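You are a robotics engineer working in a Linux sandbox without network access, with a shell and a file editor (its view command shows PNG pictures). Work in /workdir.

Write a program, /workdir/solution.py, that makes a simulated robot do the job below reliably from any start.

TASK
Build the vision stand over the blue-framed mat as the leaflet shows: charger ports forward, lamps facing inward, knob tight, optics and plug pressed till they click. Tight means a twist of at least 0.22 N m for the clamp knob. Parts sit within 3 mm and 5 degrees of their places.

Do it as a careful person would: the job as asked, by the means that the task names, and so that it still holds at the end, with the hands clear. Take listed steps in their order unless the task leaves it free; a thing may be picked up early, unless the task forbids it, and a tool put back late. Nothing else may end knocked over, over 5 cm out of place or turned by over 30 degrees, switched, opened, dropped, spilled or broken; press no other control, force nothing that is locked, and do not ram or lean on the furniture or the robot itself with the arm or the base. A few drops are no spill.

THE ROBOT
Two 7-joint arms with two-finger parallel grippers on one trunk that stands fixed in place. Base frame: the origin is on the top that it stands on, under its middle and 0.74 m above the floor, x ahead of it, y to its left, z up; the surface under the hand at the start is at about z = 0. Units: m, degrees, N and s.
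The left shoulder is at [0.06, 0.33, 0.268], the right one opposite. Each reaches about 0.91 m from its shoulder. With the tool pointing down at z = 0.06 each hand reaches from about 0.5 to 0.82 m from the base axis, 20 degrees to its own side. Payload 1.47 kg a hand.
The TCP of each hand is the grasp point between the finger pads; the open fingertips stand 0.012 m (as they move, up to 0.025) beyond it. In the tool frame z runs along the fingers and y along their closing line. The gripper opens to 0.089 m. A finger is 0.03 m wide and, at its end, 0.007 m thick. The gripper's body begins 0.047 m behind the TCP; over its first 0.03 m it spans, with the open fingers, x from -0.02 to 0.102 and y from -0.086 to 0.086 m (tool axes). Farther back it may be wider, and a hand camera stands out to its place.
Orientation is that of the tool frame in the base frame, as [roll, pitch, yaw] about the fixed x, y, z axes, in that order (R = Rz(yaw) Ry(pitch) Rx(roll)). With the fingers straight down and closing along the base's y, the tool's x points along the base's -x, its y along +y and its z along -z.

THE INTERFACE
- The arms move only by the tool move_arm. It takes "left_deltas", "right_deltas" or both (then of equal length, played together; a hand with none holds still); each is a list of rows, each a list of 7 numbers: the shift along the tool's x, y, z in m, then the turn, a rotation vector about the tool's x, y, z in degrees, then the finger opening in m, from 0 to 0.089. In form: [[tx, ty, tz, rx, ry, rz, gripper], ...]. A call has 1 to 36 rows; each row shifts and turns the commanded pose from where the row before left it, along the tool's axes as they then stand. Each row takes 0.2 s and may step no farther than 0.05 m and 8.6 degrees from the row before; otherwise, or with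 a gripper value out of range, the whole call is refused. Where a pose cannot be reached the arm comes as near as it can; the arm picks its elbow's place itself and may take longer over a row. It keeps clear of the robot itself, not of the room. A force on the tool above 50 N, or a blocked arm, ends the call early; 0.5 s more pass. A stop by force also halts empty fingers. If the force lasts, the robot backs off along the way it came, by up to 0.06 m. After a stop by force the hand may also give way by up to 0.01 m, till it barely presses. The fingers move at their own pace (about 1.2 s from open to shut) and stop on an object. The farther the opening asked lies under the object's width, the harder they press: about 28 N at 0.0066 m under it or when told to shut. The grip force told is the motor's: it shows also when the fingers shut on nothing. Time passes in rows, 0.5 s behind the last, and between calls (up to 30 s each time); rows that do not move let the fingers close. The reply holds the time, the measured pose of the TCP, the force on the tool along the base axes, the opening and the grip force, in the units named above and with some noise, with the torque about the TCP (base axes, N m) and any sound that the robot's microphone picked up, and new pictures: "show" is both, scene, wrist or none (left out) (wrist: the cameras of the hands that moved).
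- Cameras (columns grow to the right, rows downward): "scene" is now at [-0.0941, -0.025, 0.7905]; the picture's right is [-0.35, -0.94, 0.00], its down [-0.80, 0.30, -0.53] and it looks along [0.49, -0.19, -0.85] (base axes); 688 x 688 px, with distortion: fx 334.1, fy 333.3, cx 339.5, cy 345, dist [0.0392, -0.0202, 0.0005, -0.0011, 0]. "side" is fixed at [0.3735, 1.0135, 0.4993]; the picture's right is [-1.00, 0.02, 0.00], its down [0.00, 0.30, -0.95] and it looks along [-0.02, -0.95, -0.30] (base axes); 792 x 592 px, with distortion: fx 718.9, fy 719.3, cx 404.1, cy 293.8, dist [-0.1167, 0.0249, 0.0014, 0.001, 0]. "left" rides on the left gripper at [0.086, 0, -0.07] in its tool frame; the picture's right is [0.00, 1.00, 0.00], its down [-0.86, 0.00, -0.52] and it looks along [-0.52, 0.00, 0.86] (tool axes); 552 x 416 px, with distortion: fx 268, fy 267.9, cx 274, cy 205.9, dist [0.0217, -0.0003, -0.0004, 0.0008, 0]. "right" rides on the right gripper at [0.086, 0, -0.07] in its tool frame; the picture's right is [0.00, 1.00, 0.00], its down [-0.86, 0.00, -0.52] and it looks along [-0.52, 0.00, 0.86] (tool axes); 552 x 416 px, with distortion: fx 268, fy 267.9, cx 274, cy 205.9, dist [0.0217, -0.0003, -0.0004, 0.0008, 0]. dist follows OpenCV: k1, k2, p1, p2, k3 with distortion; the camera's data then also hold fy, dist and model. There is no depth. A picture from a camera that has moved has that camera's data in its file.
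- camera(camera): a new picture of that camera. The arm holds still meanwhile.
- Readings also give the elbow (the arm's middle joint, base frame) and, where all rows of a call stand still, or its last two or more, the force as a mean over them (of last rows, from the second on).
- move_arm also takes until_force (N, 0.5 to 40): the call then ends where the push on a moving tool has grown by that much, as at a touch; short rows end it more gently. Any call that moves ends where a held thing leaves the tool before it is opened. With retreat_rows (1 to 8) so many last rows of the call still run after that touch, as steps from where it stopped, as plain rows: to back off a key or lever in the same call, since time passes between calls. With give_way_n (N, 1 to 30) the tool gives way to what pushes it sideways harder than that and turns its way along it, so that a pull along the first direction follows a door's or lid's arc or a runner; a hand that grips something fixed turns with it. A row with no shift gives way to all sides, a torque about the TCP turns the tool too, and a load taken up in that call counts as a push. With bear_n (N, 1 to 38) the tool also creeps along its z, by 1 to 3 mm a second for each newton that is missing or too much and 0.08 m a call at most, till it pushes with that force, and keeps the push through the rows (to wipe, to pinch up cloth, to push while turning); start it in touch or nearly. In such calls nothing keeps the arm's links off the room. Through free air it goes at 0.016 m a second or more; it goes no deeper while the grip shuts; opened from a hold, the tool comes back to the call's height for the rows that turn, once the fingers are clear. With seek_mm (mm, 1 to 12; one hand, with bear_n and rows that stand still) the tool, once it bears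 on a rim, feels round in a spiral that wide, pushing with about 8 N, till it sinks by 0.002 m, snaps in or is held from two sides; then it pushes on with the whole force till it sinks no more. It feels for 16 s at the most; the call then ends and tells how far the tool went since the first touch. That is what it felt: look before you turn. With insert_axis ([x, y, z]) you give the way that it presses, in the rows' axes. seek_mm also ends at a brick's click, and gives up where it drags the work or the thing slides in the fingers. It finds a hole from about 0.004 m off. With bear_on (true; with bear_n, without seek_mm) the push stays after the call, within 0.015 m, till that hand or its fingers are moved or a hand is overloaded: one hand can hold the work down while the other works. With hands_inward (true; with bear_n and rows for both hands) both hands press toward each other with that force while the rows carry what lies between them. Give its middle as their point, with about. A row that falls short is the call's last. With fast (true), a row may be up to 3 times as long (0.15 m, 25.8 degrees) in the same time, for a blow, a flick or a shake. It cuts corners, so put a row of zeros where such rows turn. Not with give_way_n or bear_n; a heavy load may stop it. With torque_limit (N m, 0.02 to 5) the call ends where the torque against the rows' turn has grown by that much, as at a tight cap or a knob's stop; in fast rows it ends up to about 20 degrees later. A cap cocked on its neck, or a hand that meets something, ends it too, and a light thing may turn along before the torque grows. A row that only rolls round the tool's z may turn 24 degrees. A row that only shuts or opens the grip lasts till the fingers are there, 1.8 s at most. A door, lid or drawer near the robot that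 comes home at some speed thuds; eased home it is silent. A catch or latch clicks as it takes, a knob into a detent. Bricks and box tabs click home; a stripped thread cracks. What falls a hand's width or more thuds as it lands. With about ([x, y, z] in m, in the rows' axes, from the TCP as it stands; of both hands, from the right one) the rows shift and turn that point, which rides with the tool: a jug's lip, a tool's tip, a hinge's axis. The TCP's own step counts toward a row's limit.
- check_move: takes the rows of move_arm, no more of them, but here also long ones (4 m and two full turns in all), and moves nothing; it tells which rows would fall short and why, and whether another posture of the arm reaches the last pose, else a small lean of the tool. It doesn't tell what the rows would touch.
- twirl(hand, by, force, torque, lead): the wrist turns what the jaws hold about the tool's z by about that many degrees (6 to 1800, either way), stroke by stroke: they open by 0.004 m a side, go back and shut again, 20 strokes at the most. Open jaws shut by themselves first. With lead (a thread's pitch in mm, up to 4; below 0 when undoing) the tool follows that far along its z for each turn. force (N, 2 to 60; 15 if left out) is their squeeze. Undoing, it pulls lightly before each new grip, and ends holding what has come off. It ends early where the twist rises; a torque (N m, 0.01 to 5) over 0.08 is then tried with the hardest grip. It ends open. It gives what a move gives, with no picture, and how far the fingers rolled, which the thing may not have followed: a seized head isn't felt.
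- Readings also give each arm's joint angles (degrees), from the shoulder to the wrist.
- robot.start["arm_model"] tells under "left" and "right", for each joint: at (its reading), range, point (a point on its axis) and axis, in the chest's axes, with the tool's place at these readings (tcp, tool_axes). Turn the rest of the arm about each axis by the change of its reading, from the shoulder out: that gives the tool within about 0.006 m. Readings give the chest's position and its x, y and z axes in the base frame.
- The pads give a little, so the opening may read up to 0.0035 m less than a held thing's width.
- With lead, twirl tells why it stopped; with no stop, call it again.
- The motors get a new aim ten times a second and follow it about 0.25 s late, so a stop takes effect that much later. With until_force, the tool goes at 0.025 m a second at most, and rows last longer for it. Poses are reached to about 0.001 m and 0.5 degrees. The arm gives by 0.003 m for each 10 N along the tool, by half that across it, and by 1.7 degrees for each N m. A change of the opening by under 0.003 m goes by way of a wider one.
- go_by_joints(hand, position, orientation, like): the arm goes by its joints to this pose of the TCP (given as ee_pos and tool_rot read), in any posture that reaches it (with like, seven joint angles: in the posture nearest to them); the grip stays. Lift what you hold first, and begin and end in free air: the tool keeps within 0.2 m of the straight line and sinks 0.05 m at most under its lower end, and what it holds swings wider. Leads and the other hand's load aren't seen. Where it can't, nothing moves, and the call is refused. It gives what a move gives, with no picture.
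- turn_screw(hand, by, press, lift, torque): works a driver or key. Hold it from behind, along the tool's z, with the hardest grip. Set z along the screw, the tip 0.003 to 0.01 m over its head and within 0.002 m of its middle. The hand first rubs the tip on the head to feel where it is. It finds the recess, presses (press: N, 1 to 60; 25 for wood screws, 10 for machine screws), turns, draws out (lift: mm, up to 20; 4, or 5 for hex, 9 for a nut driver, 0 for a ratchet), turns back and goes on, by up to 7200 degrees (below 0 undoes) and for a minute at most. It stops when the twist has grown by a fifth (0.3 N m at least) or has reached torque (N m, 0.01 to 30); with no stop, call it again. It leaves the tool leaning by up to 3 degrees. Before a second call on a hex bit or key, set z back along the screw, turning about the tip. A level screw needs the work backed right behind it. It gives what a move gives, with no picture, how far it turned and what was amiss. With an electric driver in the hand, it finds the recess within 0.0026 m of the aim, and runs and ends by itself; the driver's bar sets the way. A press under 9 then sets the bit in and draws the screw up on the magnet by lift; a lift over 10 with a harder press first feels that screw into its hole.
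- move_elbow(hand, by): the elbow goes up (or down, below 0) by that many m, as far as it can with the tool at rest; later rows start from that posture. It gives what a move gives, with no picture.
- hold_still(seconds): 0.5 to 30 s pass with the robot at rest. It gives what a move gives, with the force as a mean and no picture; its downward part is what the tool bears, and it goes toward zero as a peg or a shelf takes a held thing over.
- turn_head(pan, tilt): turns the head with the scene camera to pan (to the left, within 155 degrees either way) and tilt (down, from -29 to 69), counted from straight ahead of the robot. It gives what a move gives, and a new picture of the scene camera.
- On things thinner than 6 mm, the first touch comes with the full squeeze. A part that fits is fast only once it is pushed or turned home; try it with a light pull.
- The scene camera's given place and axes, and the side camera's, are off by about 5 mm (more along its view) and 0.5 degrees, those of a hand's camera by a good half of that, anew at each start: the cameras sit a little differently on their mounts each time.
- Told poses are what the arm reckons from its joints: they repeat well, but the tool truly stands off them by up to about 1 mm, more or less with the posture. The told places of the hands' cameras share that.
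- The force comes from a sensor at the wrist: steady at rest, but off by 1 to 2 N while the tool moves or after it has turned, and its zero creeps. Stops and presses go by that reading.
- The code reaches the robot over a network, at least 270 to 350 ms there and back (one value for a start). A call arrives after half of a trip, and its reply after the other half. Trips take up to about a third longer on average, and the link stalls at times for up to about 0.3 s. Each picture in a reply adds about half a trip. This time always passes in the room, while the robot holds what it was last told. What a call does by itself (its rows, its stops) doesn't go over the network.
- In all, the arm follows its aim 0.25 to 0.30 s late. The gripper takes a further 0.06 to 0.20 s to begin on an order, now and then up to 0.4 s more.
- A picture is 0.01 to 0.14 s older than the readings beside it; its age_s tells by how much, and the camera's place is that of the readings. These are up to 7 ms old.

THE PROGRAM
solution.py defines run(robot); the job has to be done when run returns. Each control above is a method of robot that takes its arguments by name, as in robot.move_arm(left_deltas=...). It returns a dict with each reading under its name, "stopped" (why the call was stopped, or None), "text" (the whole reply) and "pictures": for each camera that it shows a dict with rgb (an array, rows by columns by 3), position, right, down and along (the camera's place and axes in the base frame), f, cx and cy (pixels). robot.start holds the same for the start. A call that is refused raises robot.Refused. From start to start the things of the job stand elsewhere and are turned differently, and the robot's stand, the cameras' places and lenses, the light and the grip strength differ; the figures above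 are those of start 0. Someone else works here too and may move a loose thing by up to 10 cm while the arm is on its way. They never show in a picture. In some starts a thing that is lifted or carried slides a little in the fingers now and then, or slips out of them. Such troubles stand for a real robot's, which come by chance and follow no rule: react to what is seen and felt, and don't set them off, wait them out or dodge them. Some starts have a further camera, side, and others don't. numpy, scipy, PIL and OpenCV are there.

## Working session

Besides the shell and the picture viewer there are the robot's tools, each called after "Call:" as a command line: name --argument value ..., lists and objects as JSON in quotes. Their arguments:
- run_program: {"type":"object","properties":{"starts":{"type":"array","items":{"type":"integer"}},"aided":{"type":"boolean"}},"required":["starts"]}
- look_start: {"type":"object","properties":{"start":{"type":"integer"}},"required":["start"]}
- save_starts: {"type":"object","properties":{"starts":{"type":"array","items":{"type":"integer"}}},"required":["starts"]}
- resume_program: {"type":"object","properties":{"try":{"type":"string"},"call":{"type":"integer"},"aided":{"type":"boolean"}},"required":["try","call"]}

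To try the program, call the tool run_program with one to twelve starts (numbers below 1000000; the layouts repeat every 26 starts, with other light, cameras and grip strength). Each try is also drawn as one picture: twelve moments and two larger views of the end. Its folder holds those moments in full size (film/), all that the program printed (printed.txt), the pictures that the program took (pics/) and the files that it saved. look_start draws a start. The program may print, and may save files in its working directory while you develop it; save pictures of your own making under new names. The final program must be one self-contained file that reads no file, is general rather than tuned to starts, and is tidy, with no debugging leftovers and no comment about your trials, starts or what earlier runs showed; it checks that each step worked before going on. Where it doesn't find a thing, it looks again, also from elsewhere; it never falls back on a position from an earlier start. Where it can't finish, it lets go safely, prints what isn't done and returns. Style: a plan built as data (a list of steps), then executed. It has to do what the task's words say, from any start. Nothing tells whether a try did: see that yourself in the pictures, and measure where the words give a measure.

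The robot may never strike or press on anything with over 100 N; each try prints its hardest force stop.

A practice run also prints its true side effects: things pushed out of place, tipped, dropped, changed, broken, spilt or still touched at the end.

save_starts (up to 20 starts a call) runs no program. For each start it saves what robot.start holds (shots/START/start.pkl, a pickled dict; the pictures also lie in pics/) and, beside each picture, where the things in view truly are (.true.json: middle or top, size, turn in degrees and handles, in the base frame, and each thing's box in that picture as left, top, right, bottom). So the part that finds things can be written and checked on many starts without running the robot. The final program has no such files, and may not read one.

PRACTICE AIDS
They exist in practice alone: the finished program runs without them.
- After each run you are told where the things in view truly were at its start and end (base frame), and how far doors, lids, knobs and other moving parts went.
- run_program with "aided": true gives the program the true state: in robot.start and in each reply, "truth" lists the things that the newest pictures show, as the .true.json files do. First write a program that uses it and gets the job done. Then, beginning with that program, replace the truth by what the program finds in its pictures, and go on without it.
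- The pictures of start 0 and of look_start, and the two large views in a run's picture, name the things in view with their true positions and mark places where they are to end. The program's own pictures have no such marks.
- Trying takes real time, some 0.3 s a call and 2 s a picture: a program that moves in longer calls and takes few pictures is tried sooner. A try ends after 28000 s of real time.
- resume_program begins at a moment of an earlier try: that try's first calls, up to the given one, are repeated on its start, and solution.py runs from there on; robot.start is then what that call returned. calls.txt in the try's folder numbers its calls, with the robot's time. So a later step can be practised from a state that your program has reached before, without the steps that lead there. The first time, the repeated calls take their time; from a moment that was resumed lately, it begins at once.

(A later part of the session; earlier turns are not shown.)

Call:
run_program --starts '[104,111,118,121,124,127]'

```text
start 104: the program ran to its end; ended at 1834 s after 671 calls; force stops 0; side effects: none; picture: runs/036_start104/film.png
truly, at the start (base frame, m): corner peg middle [0.483, -0.05, 0.008], turned -5.0 degrees; corner peg middle [0.107, -0.099, 0.015], turned 7.0 degrees; corner peg middle [0.494, -0.174, 0.015], turned 38.0 degrees; corner peg middle [0.124, -0.24, 0.015], turned 175.0 degrees; side lamp middle [0.161, 0.027, 0.032], turned -69.0 degrees; side lamp middle [0.189, -0.263, 0.032], turned 74.0 degrees; part nest middle [0.313, -0.375, 0.008], turned 85.0 degrees; demo charger middle [0.264, -0.462, 0.015], turned -38.0 degrees; column middle [0.508, -0.463, 0.085], turned -66.0 degrees; camera arm middle [0.444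, -0.38, 0.01], turned -90.0 degrees; clamp collar middle [0.502, -0.004, 0.005], turned -19.0 degrees; clamp knob middle [0.427, 0.069, 0.011], turned 0.0 degrees; ring light middle [0.417, -0.49, 0.014], turned -71.0 degrees; lens middle [0.136, -0.399, 0.021], turned -124.0 degrees; camera middle [0.196, -0.126, 0.019], turned 54.0 degrees; radio plug middle [0.581, 0.073, 0.018], turned -50.0 degrees
truly, at the end (base frame, m): corner peg middle [0.273, -0.143, 0.019], turned -162.0 degrees; corner peg middle [0.273, -0.267, 0.019], turned -84.0 degrees; corner peg middle [0.397, -0.143, 0.019], turned 140.0 degrees; corner peg middle [0.397, -0.267, 0.019], turned 120.0 degrees; side lamp middle [0.335, -0.112, 0.036], turned -90.0 degrees; side lamp middle [0.335, -0.298, 0.036], turned 90.0 degrees; part nest middle [0.335, -0.205, 0.024], turned 90.0 degrees; demo charger middle [0.335, -0.205, 0.039], turned -90.0 degrees; column middle [0.447, -0.205, 0.101], turned -90.0 degrees; camera arm middle [0.384, -0.205, 0.155], turned -90.0 degrees; clamp collar middle [0.447, -0.206, 0.17], turned 72.0 degrees; clamp knob middle [0.447, -0.206, 0.186], turned 71.0 degrees; ring light middle [0.334, -0.205, 0.155], turned -97.0 degrees; lens middle [0.334, -0.205, 0.167], turned -177.0 degrees; camera middle [0.334, -0.206, 0.201], turned -175.0 degrees; radio plug middle [0.334, -0.206, 0.228], turned 26.0 degrees
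While handling the lens: the right arm cannot reach that far.
While handling the lens: the right arm cannot reach that far.
While handling the lens: the right arm cannot reach that far.
The vision stand is built.

start 111: the program ran to its end; ended at 2254 s after 835 calls; force stops 0; side effects: none; picture: runs/036_start111/film.png
truly, at the start (base frame, m): corner peg middle [0.06, -0.067, 0.015], turned -3.0 degrees; corner peg middle [0.443, 0.043, 0.015], turned 111.0 degrees; corner peg middle [0.415, 0.224, 0.015], turned 163.0 degrees; corner peg middle [0.369, 0.064, 0.015], turned -122.0 degrees; side lamp middle [0.463, -0.044, 0.014], turned 42.0 degrees; side lamp middle [0.355, 0.194, 0.032], turned -150.0 degrees; part nest middle [0.042, -0.211, 0.008], turned -117.0 degrees; demo charger middle [0.142, 0.002, 0.015], turned -14.0 degrees; column middle [0.49, -0.296, 0.085], turned -75.0 degrees; camera arm middle [0.377, -0.223, 0.01], turned -86.0 degrees; clamp collar middle [0.439, 0.158, 0.005], turned -23.0 degrees; clamp knob middle [0.084, 0.138, 0.011], turned -176.0 degrees; ring light middle [0.195, -0.389, 0.014], turned 166.0 degrees; lens middle [0.344, -0.305, 0.021], turned 179.0 degrees; camera middle [0.196, -0.245, 0.019], turned -84.0 degrees; radio plug middle [0.295, 0.161, 0.023], turned 130.0 degrees
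truly, at the end (base frame, m): corner peg middle [0.223, 0.007, 0.019], turned 33.0 degrees; corner peg middle [0.223, -0.117, 0.019], turned 151.0 degrees; corner peg middle [0.347, 0.007, 0.019], turned -129.0 degrees; corner peg middle [0.347, -0.117, 0.019], turned 142.0 degrees; side lamp middle [0.285, -0.148, 0.036], turned 90.0 degrees; side lamp middle [0.285, 0.038, 0.036], turned -90.0 degrees; part nest middle [0.285, -0.055, 0.024], turned 89.0 degrees; demo charger middle [0.285, -0.055, 0.039], turned -91.0 degrees; column middle [0.397, -0.055, 0.101], turned -90.0 degrees; camera arm middle [0.334, -0.054, 0.155], turned -90.0 degrees; clamp collar middle [0.397, -0.054, 0.17], turned 89.0 degrees; clamp knob middle [0.397, -0.054, 0.186], turned 162.0 degrees; ring light middle [0.284, -0.054, 0.155], turned 141.0 degrees; lens middle [0.284, -0.054, 0.167], turned -163.0 degrees; camera middle [0.284, -0.054, 0.201], turned 150.0 degrees; radio plug middle [0.283, -0.054, 0.228], turned -141.0 degrees
While handling the red peg: the red peg is not where it was.
While handling the side lamp: the left arm has no clear way.
While handling the side lamp: the right arm has no clear way.
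While handling the side lamp: the left arm has no clear way.
While handling the side lamp: the left arm has no clear way.
The vision stand is built.

start 118: the program ran to its end; ended at 1909 s after 704 calls; force stops 0; side effects: none; picture: runs/036_start118/film.png
truly, at the start (base frame, m): corner peg middle [0.103, -0.16, 0.015], turned -165.0 degrees; corner peg middle [0.362, -0.175, 0.008], turned 180.0 degrees; corner peg middle [0.054, -0.208, 0.015], turned -170.0 degrees; corner peg middle [0.312, -0.174, 0.008], turned -176.0 degrees; side lamp middle [0.564, -0.034, 0.032], turned 22.0 degrees; side lamp middle [0.181, -0.222, 0.032], turned -157.0 degrees; part nest middle [0.256, -0.586, 0.008], turned 67.0 degrees; demo charger middle [0.142, -0.429, 0.015], turned 88.0 degrees; column middle [0.126, -0.572, 0.085], turned 129.0 degrees; camera arm middle [0.442, -0.495, 0.01], turned -92.0 degrees; clamp collar middle [0.497, -0.265, 0.005], turned 116.0 degrees; clamp knob middle [0.48, -0.13, 0.011], turned -137.0 degrees; ring light middle [0.295, -0.468, 0.014], turned -35.0 degrees; lens middle [0.51, -0.572, 0.021], turned 158.0 degrees; camera middle [0.18, -0.305, 0.019], turned 72.0 degrees; radio plug middle [0.478, -0.023, 0.018], turned -65.0 degrees
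truly, at the end (base frame, m): corner peg middle [0.273, -0.243, 0.019], turned -117.0 degrees; corner peg middle [0.273, -0.367, 0.019], turned 19.0 degrees; corner peg middle [0.397, -0.243, 0.019], turned 113.0 degrees; corner peg middle [0.397, -0.367, 0.019], turned 79.0 degrees; side lamp middle [0.335, -0.212, 0.036], turned -90.0 degrees; side lamp middle [0.335, -0.398, 0.036], turned 90.0 degrees; part nest middle [0.335, -0.305, 0.024], turned 90.0 degrees; demo charger middle [0.335, -0.305, 0.039], turned -90.0 degrees; column middle [0.447, -0.305, 0.101], turned 0.0 degrees; camera arm middle [0.384, -0.304, 0.155], turned -90.0 degrees; clamp collar middle [0.447, -0.305, 0.17], turned 162.0 degrees; clamp knob middle [0.447, -0.304, 0.186], turned -160.0 degrees; ring light middle [0.334, -0.304, 0.155], turned -89.0 degrees; lens middle [0.334, -0.304, 0.167], turned -151.0 degrees; camera middle [0.334, -0.304, 0.201], turned 44.0 degrees; radio plug middle [0.334, -0.304, 0.229], turned -100.0 degrees
The vision stand is built.

start 121: the program ran to its end; ended at 2046 s after 751 calls; force stops 0; side effects: none; picture: runs/036_start121/film.png
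truly, at the start (base frame, m): corner peg middle [0.092, -0.061, 0.015], turned 81.0 degrees; corner peg middle [0.478, 0.018, 0.015], turned 163.0 degrees; corner peg middle [0.246, 0.014, 0.015], turned -94.0 degrees; corner peg middle [0.32, 0.023, 0.008], turned -170.0 degrees; side lamp middle [0.509, -0.069, 0.027], turned -91.0 degrees; side lamp middle [0.206, -0.026, 0.032], turned 6.0 degrees; part nest middle [0.167, -0.175, 0.008], turned 12.0 degrees; demo charger middle [0.195, -0.38, 0.015], turned -116.0 degrees; column middle [0.433, -0.394, 0.085], turned 3.0 degrees; camera arm middle [0.438, -0.266, 0.01], turned -89.0 degrees; clamp collar middle [0.534, 0.229, 0.005], turned -52.0 degrees; clamp knob middle [0.477, 0.16, 0.011], turned 30.0 degrees; ring light middle [0.188, -0.264, 0.014], turned -102.0 degrees; lens middle [0.359, -0.407, 0.021], turned 8.0 degrees; camera middle [0.285, -0.262, 0.019], turned -16.0 degrees; radio plug middle [0.155, 0.036, 0.018], turned 129.0 degrees
truly, at the end (base frame, m): corner peg middle [0.273, -0.043, 0.019], turned -110.0 degrees; corner peg middle [0.273, -0.167, 0.019], turned -110.0 degrees; corner peg middle [0.397, -0.043, 0.019], turned 172.0 degrees; corner peg middle [0.397, -0.167, 0.019], turned -147.0 degrees; side lamp middle [0.335, -0.012, 0.036], turned -90.0 degrees; side lamp middle [0.335, -0.198, 0.036], turned 90.0 degrees; part nest middle [0.335, -0.105, 0.024], turned -90.0 degrees; demo charger middle [0.336, -0.105, 0.039], turned -90.0 degrees; column middle [0.447, -0.105, 0.101], turned 90.0 degrees; camera arm middle [0.384, -0.105, 0.155], turned -90.0 degrees; clamp collar middle [0.447, -0.106, 0.17], turned 34.0 degrees; clamp knob middle [0.447, -0.105, 0.186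], turned 97.0 degrees; ring light middle [0.334, -0.105, 0.155], turned 123.0 degrees; lens middle [0.334, -0.105, 0.167], turned -153.0 degrees; camera middle [0.334, -0.105, 0.201], turned 164.0 degrees; radio plug middle [0.333, -0.105, 0.229], turned -65.0 degrees
While handling the lens: the lens is not where it was.
The vision stand is built.

start 124: the program ran to its end; ended at 1359 s after 491 calls; force stops 0; side effects: none; picture: runs/036_start124/film.png
truly, at the start (base frame, m): corner peg middle [0.379, -0.136, 0.015], turned -124.0 degrees; corner peg middle [0.119, -0.219, 0.015], turned 85.0 degrees; corner peg middle [0.165, -0.438, 0.015], turned -162.0 degrees; corner peg middle [0.137, -0.159, 0.015], turned -178.0 degrees; side lamp middle [0.19, -0.247, 0.032], turned 64.0 degrees; side lamp middle [0.107, -0.408, 0.032], turned 87.0 degrees; part nest middle [0.167, -0.511, 0.008], turned -59.0 degrees; demo charger middle [0.089, -0.636, 0.015], turned -2.0 degrees; column middle [0.528, -0.671, 0.085], turned -118.0 degrees; camera arm middle [0.435, -0.577, 0.01], turned -96.0 degrees; clamp collar middle [0.497, -0.131, 0.005], turned -50.0 degrees; clamp knob middle [0.474, -0.269, 0.011], turned 132.0 degrees; ring light middle [0.388, -0.671, 0.014], turned 170.0 degrees; lens middle [0.499, -0.492, 0.021], turned -33.0 degrees; camera middle [0.275, -0.585, 0.019], turned -72.0 degrees; radio plug middle [0.19, -0.302, 0.018], turned 116.0 degrees
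truly, at the end (base frame, m): corner peg middle [0.273, -0.343, 0.019], turned -61.0 degrees; corner peg middle [0.397, -0.343, 0.019], turned 142.0 degrees; corner peg middle [0.397, -0.467, 0.019], turned -62.0 degrees; side lamp middle [0.335, -0.498, 0.036], turned 90.0 degrees; side lamp middle [0.335, -0.312, 0.036], turned -91.0 degrees; part nest middle [0.335, -0.405, 0.024], turned -89.0 degrees; demo charger middle [0.336, -0.405, 0.039], turned -89.0 degrees; column middle [0.447, -0.405, 0.101], turned -180.0 degrees; camera arm middle [0.384, -0.405, 0.155], turned -90.0 degrees; clamp collar middle [0.447, -0.406, 0.17], turned 80.0 degrees; clamp knob middle [0.447, -0.405, 0.186], turned 175.0 degrees; ring light middle [0.334, -0.405, 0.154], turned -168.0 degrees; lens middle [0.334, -0.405, 0.167], turned 77.0 degrees; camera middle [0.333, -0.405, 0.201], turned -115.0 degrees; radio plug middle [0.333, -0.405, 0.228], turned 34.0 degrees; laser pointer middle [0.399, -0.405, 0.161], turned 92.0 degrees
The vision stand is built.

start 127: the program ran to its end; ended at 1744 s after 627 calls; force stops 0; side effects: none; picture: runs/036_start127/film.png
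truly, at the start (base frame, m): corner peg middle [0.113, 0.216, 0.015], turned -127.0 degrees; corner peg middle [0.174, -0.237, 0.015], turned 140.0 degrees; corner peg middle [0.142, -0.09, 0.015], turned -153.0 degrees; corner peg middle [0.271, 0.215, 0.015], turned 52.0 degrees; side lamp middle [0.137, -0.031, 0.032], turned -160.0 degrees; side lamp middle [0.126, 0.074, 0.032], turned -145.0 degrees; part nest middle [0.093, -0.196, 0.008], turned 118.0 degrees; demo charger middle [0.201, -0.339, 0.015], turned 24.0 degrees; column middle [0.449, -0.163, 0.085], turned -86.0 degrees; camera arm middle [0.379, -0.241, 0.01], turned -88.0 degrees; clamp collar middle [0.443, 0.101, 0.005], turned 1.0 degrees; clamp knob middle [0.45, -0.104, 0.011], turned -71.0 degrees; ring light middle [0.332, -0.326, 0.014], turned 86.0 degrees; lens middle [0.505, -0.324, 0.021], turned -10.0 degrees; camera middle [0.244, -0.231, 0.019], turned 145.0 degrees; radio plug middle [0.464, -0.019, 0.018], turned -100.0 degrees
truly, at the end (base frame, m): corner peg middle [0.223, 0.007, 0.019], turned -153.0 degrees; corner peg middle [0.223, -0.117, 0.019], turned 23.0 degrees; corner peg middle [0.347, 0.007, 0.019], turned 107.0 degrees; corner peg middle [0.347, -0.117, 0.019], turned -39.0 degrees; side lamp middle [0.285, 0.038, 0.036], turned -90.0 degrees; side lamp middle [0.285, -0.148, 0.036], turned 90.0 degrees; part nest middle [0.285, -0.055, 0.024], turned -90.0 degrees; demo charger middle [0.286, -0.055, 0.039], turned -90.0 degrees; column middle [0.397, -0.055, 0.101], turned -90.0 degrees; camera arm middle [0.334, -0.055, 0.155], turned -90.0 degrees; clamp collar middle [0.397, -0.055, 0.17], turned 124.0 degrees; clamp knob middle [0.397, -0.055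, 0.186], turned -167.0 degrees; ring light middle [0.284, -0.055, 0.155], turned 71.0 degrees; lens middle [0.284, -0.055, 0.167], turned 7.0 degrees; camera middle [0.284, -0.055, 0.201], turned 124.0 degrees; radio plug middle [0.284, -0.055, 0.228], turned -109.0 degrees
While handling the charger: the charger is not where it was.
The vision stand is built.
```

View /workdir/runs/036_start124/film.png

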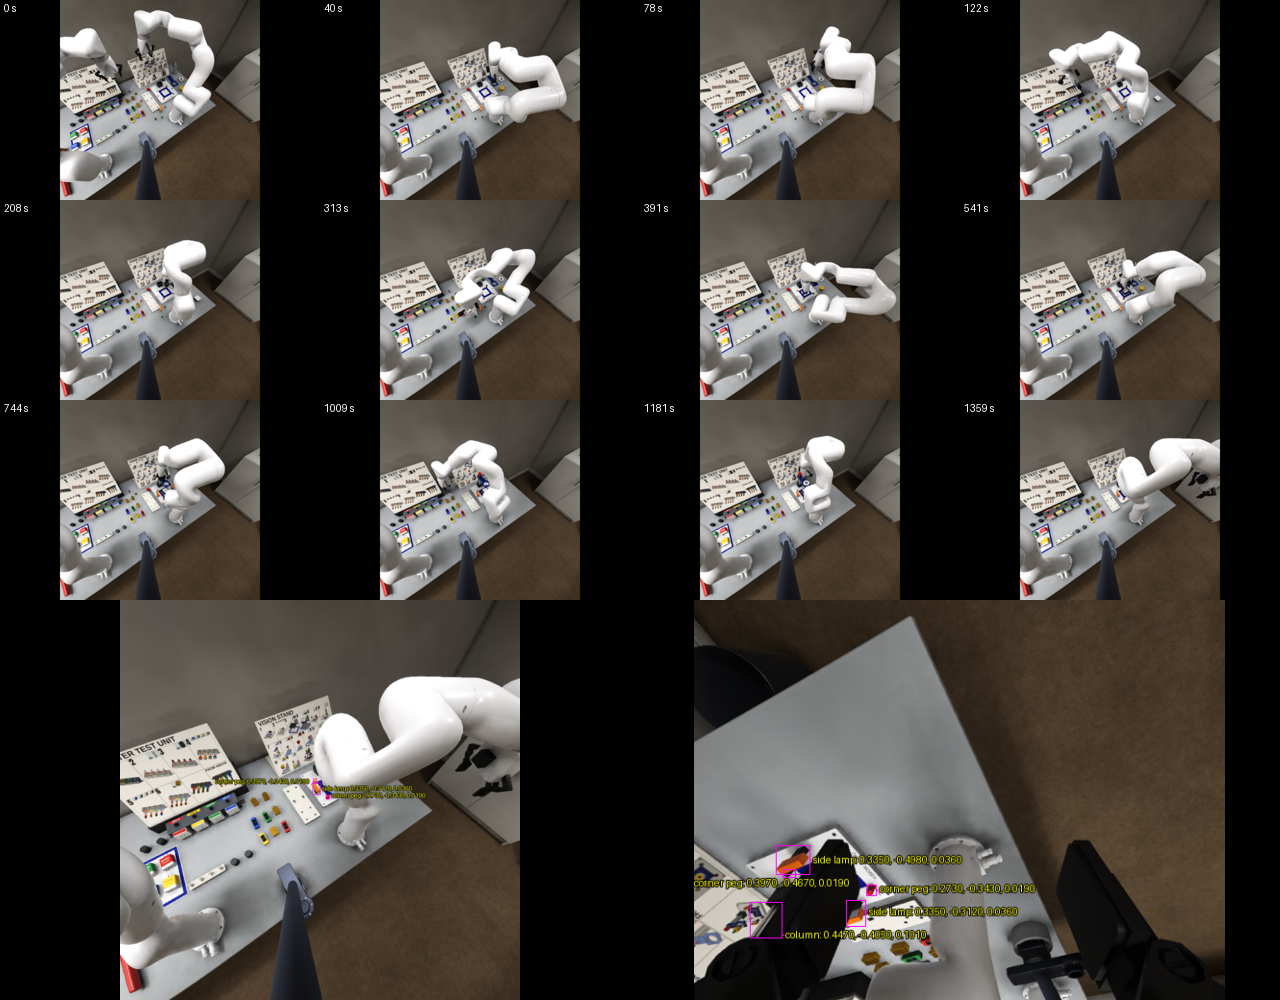

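```bash
cd /workdir; ls runs/036_start124 runs/036_start124/film; ls runs/036_start124/pics | tail -20; tail -20 runs/036_start124/calls.txt | cut -c1-200
```

```text
runs/036_start124:
calls.txt
film
film.png
pics
printed.txt
solution.py

runs/036_start124/film:
00_0s.png
01_40s.png
02_78s.png
03_122s.png
04_208s.png
05_313s.png
06_391s.png
07_541s.png
08_744s.png
09_1009s.png
10_1181s.png
11_1359s.png
489_right.json
489_right.png
498_right.json
498_right.png
509_right.json
509_right.png
511_right.json
511_right.png
518_right.json
518_right.png
535_right.json
535_right.png
539_right.json
539_right.png
541_right.json
541_right.png
543_right.json
543_right.png
545_right.json
545_right.png
472 1320.3 s move_arm
473 1321.8 s move_arm
474 1323.3 s move_arm
475 1324.8 s move_arm
476 1326.2 s move_arm
477 1328.6 s move_arm
478 1330.3 s move_arm
479 1331.8 s move_arm
480 1332.9 s move_arm
481 1334.5 s move_arm
482 1337.6 s go_by_joints
483 1339.9 s move_arm
484 1341.0 s move_arm
485 1344.2 s go_by_joints
486 1345.3 s move_arm
487 1348.3 s go_by_joints
488 1349.3 s move_arm
489 1352.4 s go_by_joints
490 1353.5 s move_arm
491 1358.4 s go_by_joints
```

```bash
cd /workdir && python3 - <<'E'
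from PIL import Image
fs=['535','539','541','543','545','518']
W=Image.new('RGB',(552*3,416*2))
for i,f in enumerate(fs):
    W.paste(Image.open(f'runs/036_start124/pics/{f}_right.png').convert('RGB'),(552*(i%3),416*(i//3)))
W.save('/tmp/m124.png')
E
```

```text
(no output)
```

View /tmp/m124.png

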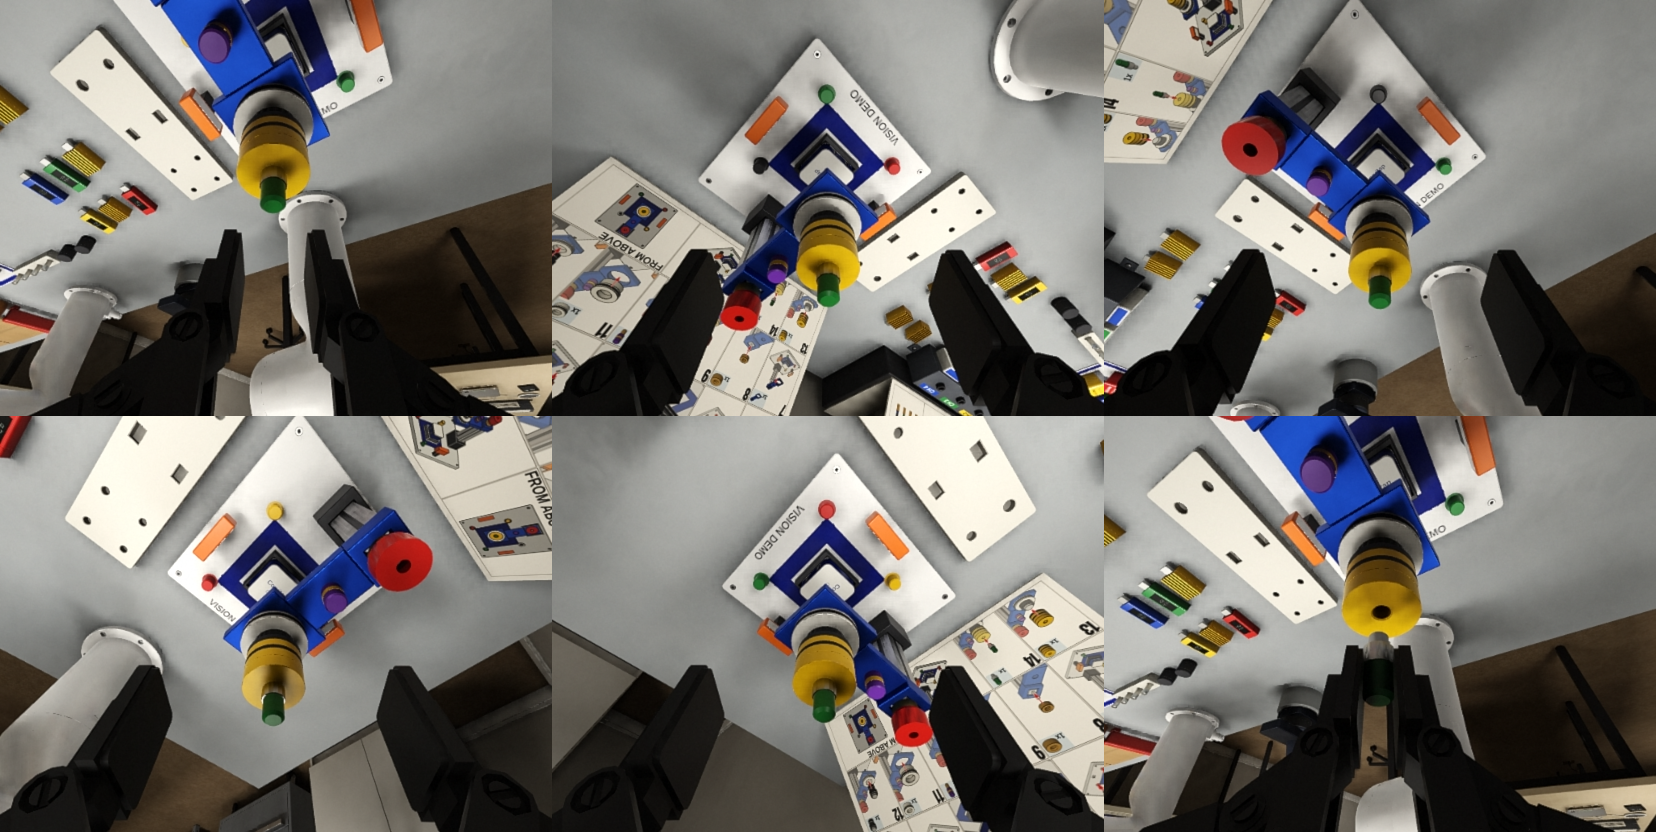

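```bash
cd /workdir && cmp solution.py runs/036_start124/solution.py && echo same; ls runs | tail -8
```

```text
same
035_start65
035_start78
036_start104
036_start111
036_start118
036_start121
036_start124
036_start127
```

Call:
run_program --starts '[135,139,142,149,152,155]'

```text
start 135: the program ran to its end; ended at 6679 s after 2163 calls; force stops 1, the hardest at 52 N; side effects: none; picture: runs/037_start135/film.png
truly, at the start (base frame, m): corner peg middle [0.226, 0.208, 0.008], turned -59.0 degrees; corner peg middle [0.258, 0.074, 0.008], turned -1.0 degrees; corner peg middle [0.166, -0.083, 0.015], turned 18.0 degrees; corner peg middle [0.171, 0.073, 0.015], turned 99.0 degrees; side lamp middle [0.303, 0.218, 0.015], turned -2.0 degrees; side lamp middle [0.225, -0.155, 0.032], turned 96.0 degrees; part nest middle [0.187, -0.284, 0.008], turned 87.0 degrees; demo charger middle [0.134, -0.192, 0.015], turned -111.0 degrees; column middle [0.363, -0.297, 0.085], turned 63.0 degrees; camera arm middle [0.434, -0.22, 0.01], turned -85.0 degrees; clamp collar middle [0.543, 0.274, 0.005], turned 177.0 degrees; clamp knob middle [0.462, 0.206, 0.011], turned -27.0 degrees; ring light middle [0.591, -0.344, 0.014], turned 151.0 degrees; lens middle [0.3, -0.215, 0.021], turned 165.0 degrees; camera middle [0.122, -0.017, 0.019], turned 118.0 degrees; radio plug middle [0.277, 0.214, 0.008], turned -7.0 degrees
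truly, at the end (base frame, m): corner peg middle [0.273, 0.007, 0.019], turned 24.0 degrees; corner peg middle [0.273, -0.117, 0.019], turned -48.0 degrees; corner peg middle [0.397, 0.007, 0.019], turned 90.0 degrees; corner peg middle [0.397, -0.117, 0.019], turned 41.0 degrees; side lamp middle [0.335, -0.148, 0.036], turned 90.0 degrees; side lamp middle [0.335, 0.038, 0.036], turned -90.0 degrees; part nest middle [0.335, -0.055, 0.024], turned 90.0 degrees; demo charger middle [0.335, -0.054, 0.039], turned -90.0 degrees; column middle [0.447, -0.055, 0.101], turned 0.0 degrees; camera arm middle [0.384, -0.055, 0.156], turned -90.0 degrees; clamp collar middle [0.543, 0.274, 0.005], turned 177.0 degrees; clamp knob middle [0.462, 0.206, 0.011], turned -27.0 degrees; ring light middle [0.591, -0.344, 0.014], turned 151.0 degrees; lens middle [0.3, -0.215, 0.021], turned 165.0 degrees; camera middle [0.122, -0.017, 0.019], turned 118.0 degrees; radio plug middle [0.277, 0.214, 0.008], turned -7.0 degrees
While handling the red peg: the right arm cannot reach that far.
While looking for a way to fit the camera arm: the camera arm is not to be found.
While looking for a way to fit the camera arm: the camera arm is not to be found.
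While looking for a way to fit the camera arm: the camera arm is not to be found.
While handling the camera arm: the camera arm is not where it was.
While looking for a way to fit the camera arm: the camera arm is not to be found.
While looking for a way to fit the camera arm: the camera arm is not to be found.
While looking for a way to fit the camera arm: the camera arm is not to be found.
While looking for a way to fit the camera arm: the camera arm is not to be found.
While looking for a way to fit the camera arm: the camera arm is not to be found.
While looking for a way to fit the camera arm: the camera arm is not to be found.
While looking for a way to fit the camera arm: the camera arm is not to be found.
While looking for a way to fit the camera arm: the camera arm is not to be found.
While looking for a way to fit the camera arm: the camera arm is not to be found.
While looking for a way to fit the camera arm: the camera arm is not to be found.
While looking for a way to fit the camera arm: the camera arm is not to be found.
While looking for a way to fit the camera arm: the camera arm is not to be found.
While looking for a way to fit the camera arm: the camera arm is not to be found.
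While looking for a way to fit the camera arm: the camera arm is not to be found.
While looking for a way to fit the camera arm: the camera arm is not to be found.
While looking for a way to fit the camera arm: the camera arm is not to be found.
While looking for a way to fit the camera arm: the camera arm is not to be found.
While looking for a way to fit the camera arm: the camera arm is not to be found.
Stopping: the camera arm could not be fitted.
Not done: camera arm, clamp collar, clamp knob, purple pin, ring light, lens, camera, radio plug.

start 139: the program ran to its end; ended at 3109 s after 1046 calls; force stops 0; side effects: none; picture: runs/037_start139/film.png
truly, at the start (base frame, m): corner peg middle [0.421, 0.202, 0.015], turned 175.0 degrees; corner peg middle [0.301, 0.216, 0.015], turned -102.0 degrees; corner peg middle [0.062, 0.045, 0.015], turned 50.0 degrees; corner peg middle [0.452, 0.075, 0.015], turned -82.0 degrees; side lamp middle [0.216, 0.211, 0.021], turned -179.0 degrees; side lamp middle [0.133, 0.022, 0.032], turned -140.0 degrees; part nest middle [0.06, -0.224, 0.008], turned 77.0 degrees; demo charger middle [0.068, -0.078, 0.015], turned -7.0 degrees; column middle [0.494, -0.33, 0.085], turned 18.0 degrees; camera arm middle [0.374, -0.221, 0.01], turned -87.0 degrees; clamp collar middle [0.508, 0.239, 0.005], turned -71.0 degrees; clamp knob middle [0.44, 0.133, 0.011], turned 67.0 degrees; ring light middle [0.328, -0.316, 0.014], turned 28.0 degrees; lens middle [0.417, -0.346, 0.021], turned 16.0 degrees; camera middle [0.212, -0.203, 0.019], turned -54.0 degrees; radio plug middle [0.226, 0.08, 0.018], turned -134.0 degrees
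truly, at the end (base frame, m): corner peg middle [0.223, 0.007, 0.019], turned -151.0 degrees; corner peg middle [0.223, -0.117, 0.019], turned -122.0 degrees; corner peg middle [0.347, 0.007, 0.019], turned 26.0 degrees; corner peg middle [0.347, -0.117, 0.019], turned -57.0 degrees; side lamp middle [0.285, -0.148, 0.036], turned -90.0 degrees; side lamp middle [0.285, 0.038, 0.036], turned -90.0 degrees; part nest middle [0.285, -0.055, 0.024], turned 90.0 degrees; demo charger middle [0.285, -0.055, 0.039], turned -90.0 degrees; column middle [0.397, -0.055, 0.101], turned -90.0 degrees; camera arm middle [0.334, -0.055, 0.155], turned -90.0 degrees; clamp collar middle [0.397, -0.055, 0.17], turned -39.0 degrees; clamp knob middle [0.397, -0.055, 0.186], turned 47.0 degrees; ring light middle [0.284, -0.055, 0.155], turned 73.0 degrees; lens middle [0.284, -0.055, 0.167], turned -72.0 degrees; camera middle [0.284, -0.055, 0.201], turned -129.0 degrees; radio plug middle [0.284, -0.055, 0.229], turned 179.0 degrees
While handling the yellow peg: the left arm cannot reach that far.
While handling the yellow peg: the left arm cannot reach that far.
While looking for a way to fit the side lamp: there is no way to get hold of the side lamp.
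While handling the side lamp: the right arm cannot reach that far.
While handling the side lamp: the left arm has no clear way.
While handling the side lamp: the left arm cannot reach that far.
While handling the side lamp: the right arm has no clear way.
While handling the side lamp: the right arm cannot reach that far.
While handling the side lamp: the left arm has no clear way.
While handling the side lamp: the right arm cannot reach that far.
While handling the side lamp: the side lamp lies otherwise than it seemed to.
While handling the side lamp: the side lamp lies otherwise than it seemed to.
The vision stand is built.

start 142: the program ran to its end; ended at 1618 s after 571 calls; force stops 0; side effects: none; picture: runs/037_start142/film.png
truly, at the start (base frame, m): corner peg middle [0.497, 0.11, 0.015], turned 166.0 degrees; corner peg middle [0.394, 0.151, 0.015], turned -142.0 degrees; corner peg middle [0.118, -0.201, 0.015], turned -143.0 degrees; corner peg middle [0.187, -0.08, 0.015], turned 141.0 degrees; side lamp middle [0.444, 0.029, 0.018], turned 32.0 degrees; side lamp middle [0.137, 0.015, 0.032], turned 122.0 degrees; part nest middle [0.195, -0.183, 0.008], turned 177.0 degrees; demo charger middle [0.241, -0.386, 0.015], turned -162.0 degrees; column middle [0.405, -0.419, 0.085], turned 89.0 degrees; camera arm middle [0.444, -0.28, 0.01], turned -90.0 degrees; clamp collar middle [0.264, 0.15, 0.005], turned -114.0 degrees; clamp knob middle [0.5, 0.013, 0.011], turned 152.0 degrees; ring light middle [0.253, -0.288, 0.014], turned -55.0 degrees; lens middle [0.405, -0.366, 0.021], turned 162.0 degrees; camera middle [0.477, -0.386, 0.019], turned 112.0 degrees; radio plug middle [0.229, -0.07, 0.018], turned 70.0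 degrees
truly, at the end (base frame, m): corner peg middle [0.273, -0.043, 0.019], turned -130.0 degrees; corner peg middle [0.273, -0.167, 0.019], turned -106.0 degrees; corner peg middle [0.397, -0.043, 0.019], turned 64.0 degrees; corner peg middle [0.397, -0.167, 0.019], turned -173.0 degrees; side lamp middle [0.335, -0.198, 0.036], turned 90.0 degrees; side lamp middle [0.335, -0.012, 0.036], turned -90.0 degrees; part nest middle [0.335, -0.105, 0.024], turned 90.0 degrees; demo charger middle [0.336, -0.105, 0.039], turned -90.0 degrees; column middle [0.447, -0.105, 0.101], turned 90.0 degrees; camera arm middle [0.384, -0.105, 0.155], turned -90.0 degrees; clamp collar middle [0.448, -0.105, 0.17], turned -70.0 degrees; clamp knob middle [0.447, -0.105, 0.186], turned -140.0 degrees; ring light middle [0.334, -0.105, 0.155], turned -107.0 degrees; lens middle [0.334, -0.105, 0.167], turned 65.0 degrees; camera middle [0.334, -0.105, 0.201], turned 170.0 degrees; radio plug middle [0.334, -0.105, 0.228], turned -81.0 degrees
The vision stand is built.

start 149: the program ran to its end; ended at 2900 s after 1088 calls; force stops 0; side effects: none; picture: runs/037_start149/film.png
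truly, at the start (base frame, m): corner peg middle [0.459, 0.084, 0.015], turned 64.0 degrees; corner peg middle [0.286, -0.263, 0.015], turned -169.0 degrees; corner peg middle [0.256, -0.195, 0.008], turned 9.0 degrees; corner peg middle [0.3, -0.197, 0.008], turned 180.0 degrees; side lamp middle [0.334, 0.194, 0.032], turned 112.0 degrees; side lamp middle [0.265, 0.082, 0.032], turned -92.0 degrees; part nest middle [0.083, -0.083, 0.008], turned -117.0 degrees; demo charger middle [0.064, -0.197, 0.015], turned 107.0 degrees; column middle [0.42, -0.338, 0.085], turned -26.0 degrees; camera arm middle [0.394, -0.23, 0.01], turned -90.0 degrees; clamp collar middle [0.116, 0.01, 0.005], turned -104.0 degrees; clamp knob middle [0.48, 0.209, 0.011], turned -71.0 degrees; ring light middle [0.207, -0.302, 0.014], turned 35.0 degrees; lens middle [0.627, -0.314, 0.021], turned 176.0 degrees; camera middle [0.183, -0.214, 0.019], turned 18.0 degrees; radio plug middle [0.107, 0.186, 0.018], turned -174.0 degrees
truly, at the end (base frame, m): corner peg middle [0.223, 0.007, 0.019], turned -165.0 degrees; corner peg middle [0.223, -0.117, 0.019], turned 104.0 degrees; corner peg middle [0.347, 0.007, 0.019], turned 89.0 degrees; corner peg middle [0.347, -0.117, 0.019], turned 139.0 degrees; side lamp middle [0.285, -0.148, 0.036], turned 90.0 degrees; side lamp middle [0.285, 0.038, 0.036], turned -90.0 degrees; part nest middle [0.285, -0.055, 0.024], turned 91.0 degrees; demo charger middle [0.285, -0.055, 0.039], turned -89.0 degrees; column middle [0.397, -0.055, 0.101], turned -90.0 degrees; camera arm middle [0.334, -0.055, 0.155], turned -90.0 degrees; clamp collar middle [0.398, -0.055, 0.17], turned 23.0 degrees; clamp knob middle [0.397, -0.055, 0.186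], turned -19.0 degrees; ring light middle [0.284, -0.054, 0.155], turned 64.0 degrees; lens middle [0.284, -0.054, 0.167], turned 4.0 degrees; camera middle [0.283, -0.054, 0.201], turned -47.0 degrees; radio plug middle [0.283, -0.054, 0.228], turned -20.0 degrees
While handling the green peg: the green peg is not where it was.
The vision stand is built.

start 152: the program ran to its end; ended at 1929 s after 721 calls; force stops 0; side effects: none; picture: runs/037_start152/film.png
truly, at the start (base frame, m): corner peg middle [0.299, -0.171, 0.015], turned -160.0 degrees; corner peg middle [0.428, -0.178, 0.008], turned -178.0 degrees; corner peg middle [0.132, -0.055, 0.015], turned 69.0 degrees; corner peg middle [0.499, -0.214, 0.015], turned -171.0 degrees; side lamp middle [0.571, -0.007, 0.032], turned -148.0 degrees; side lamp middle [0.498, -0.135, 0.032], turned -157.0 degrees; part nest middle [0.142, -0.439, 0.008], turned -111.0 degrees; demo charger middle [0.372, -0.58, 0.015], turned 86.0 degrees; column middle [0.275, -0.509, 0.085], turned -137.0 degrees; camera arm middle [0.426, -0.472, 0.01], turned 78.0 degrees; clamp collar middle [0.475, -0.035, 0.005], turned -97.0 degrees; clamp knob middle [0.376, -0.046, 0.011], turned -24.0 degrees; ring light middle [0.096, -0.57, 0.014], turned -161.0 degrees; lens middle [0.16, -0.259, 0.021], turned -66.0 degrees; camera middle [0.275, -0.438, 0.019], turned 69.0 degrees; radio plug middle [0.181, -0.195, 0.018], turned 163.0 degrees
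truly, at the end (base frame, m): corner peg middle [0.273, -0.243, 0.019], turned 130.0 degrees; corner peg middle [0.273, -0.367, 0.019], turned 63.0 degrees; corner peg middle [0.397, -0.243, 0.019], turned -42.0 degrees; corner peg middle [0.397, -0.367, 0.019], turned 150.0 degrees; side lamp middle [0.335, -0.212, 0.036], turned -90.0 degrees; side lamp middle [0.335, -0.398, 0.036], turned 90.0 degrees; part nest middle [0.335, -0.305, 0.024], turned 90.0 degrees; demo charger middle [0.335, -0.304, 0.039], turned -90.0 degrees; column middle [0.447, -0.305, 0.101], turned 90.0 degrees; camera arm middle [0.384, -0.304, 0.155], turned -90.0 degrees; clamp collar middle [0.447, -0.304, 0.17], turned 55.0 degrees; clamp knob middle [0.447, -0.305, 0.186], turned -35.0 degrees; ring light middle [0.334, -0.304, 0.154], turned -91.0 degrees; lens middle [0.334, -0.304, 0.167], turned -132.0 degrees; camera middle [0.334, -0.304, 0.201], turned -70.0 degrees; radio plug middle [0.333, -0.304, 0.228], turned 172.0 degrees
While handling the part nest: the right arm was stopped: stopped in row 7 (right hand): the held thing left the tool; the commanded pose is now the measured one.
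The vision stand is built.

start 155: the program ran to its end; ended at 1467 s after 425 calls; force stops 0; side effects: none; picture: runs/037_start155/film.png
truly, at the start (base frame, m): corner peg middle [0.364, 0.168, 0.015], turned 88.0 degrees; corner peg middle [0.105, -0.077, 0.015], turned 115.0 degrees; corner peg middle [0.189, -0.228, 0.015], turned -48.0 degrees; corner peg middle [0.319, 0.024, 0.008], turned -172.0 degrees; side lamp middle [0.105, 0.157, 0.032], turned 146.0 degrees; side lamp middle [0.145, 0.072, 0.032], turned -168.0 degrees; part nest middle [0.179, -0.117, 0.008], turned 154.0 degrees; demo charger middle [0.278, -0.377, 0.015], turned 178.0 degrees; column middle [0.34, -0.398, 0.085], turned -1.0 degrees; camera arm middle [0.411, -0.309, 0.01], turned -88.0 degrees; clamp collar middle [0.473, 0.108, 0.005], turned -41.0 degrees; clamp knob middle [0.197, 0.013, 0.011], turned 130.0 degrees; ring light middle [0.268, -0.28, 0.014], turned 110.0 degrees; lens middle [0.506, -0.421, 0.021], turned 161.0 degrees; camera middle [0.092, -0.135, 0.019], turned 67.0 degrees; radio plug middle [0.459, 0.178, 0.018], turned 177.0 degrees
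truly, at the end (base frame, m): corner peg middle [0.364, 0.168, 0.015], turned 88.0 degrees; corner peg middle [0.105, -0.077, 0.015], turned 115.0 degrees; corner peg middle [0.189, -0.228, 0.015], turned -48.0 degrees; corner peg middle [0.088, 0.235, 0.008], turned -125.0 degrees; side lamp middle [0.168, 0.261, 0.032], turned 147.0 degrees; side lamp middle [0.145, 0.072, 0.032], turned -168.0 degrees; part nest middle [0.179, -0.117, 0.008], turned 154.0 degrees; demo charger middle [0.278, -0.377, 0.015], turned 178.0 degrees; column middle [0.34, -0.398, 0.085], turned -1.0 degrees; camera arm middle [0.411, -0.309, 0.01], turned -88.0 degrees; clamp collar middle [0.473, 0.108, 0.005], turned -41.0 degrees; clamp knob middle [0.197, 0.013, 0.011], turned 130.0 degrees; ring light middle [0.268, -0.28, 0.014], turned 110.0 degrees; lens middle [0.506, -0.421, 0.021], turned 161.0 degrees; camera middle [0.092, -0.135, 0.019], turned 67.0 degrees; radio plug middle [0.459, 0.178, 0.018], turned 177.0 degrees
While handling the black peg: the black peg is not where it was.
While handling the black peg: the black peg is not where it was.
While looking for a way to fit the black peg: there is no way to get hold of the black peg.
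While looking for a way to fit the black peg: there is no way to get hold of the black peg.
While looking for a way to fit the black peg: there is no way to get hold of the black peg.
While looking for a way to fit the black peg: there is no way to get hold of the black peg.
While looking for a way to fit the black peg: there is no way to get hold of the black peg.
While looking for a way to fit the black peg: there is no way to get hold of the black peg.
While looking for a way to fit the black peg: there is no way to get hold of the black peg.
While looking for a way to fit the black peg: there is no way to get hold of the black peg.
While looking for a way to fit the black peg: there is no way to get hold of the black peg.
While looking for a way to fit the black peg: there is no way to get hold of the black peg.
While looking for a way to fit the black peg: there is no way to get hold of the black peg.
While looking for a way to fit the black peg: there is no way to get hold of the black peg.
While looking for a way to fit the black peg: there is no way to get hold of the black peg.
While looking for a way to fit the black peg: there is no way to get hold of the black peg.
While looking for a way to fit the black peg: there is no way to get hold of the black peg.
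While looking for a way to fit the black peg: there is no way to get hold of the black peg.
While looking for a way to fit the black peg: there is no way to get hold of the black peg.
While looking for a way to fit the black peg: there is no way to get hold of the black peg.
While looking for a way to fit the black peg: there is no way to get hold of the black peg.
Stopping: the black peg could not be fitted.
Not done: black peg, yellow peg, green peg, red peg, part nest, charger, side lamp, side lamp, column, camera arm, clamp collar, clamp knob, purple pin, ring light, lens, camera, radio plug.
```

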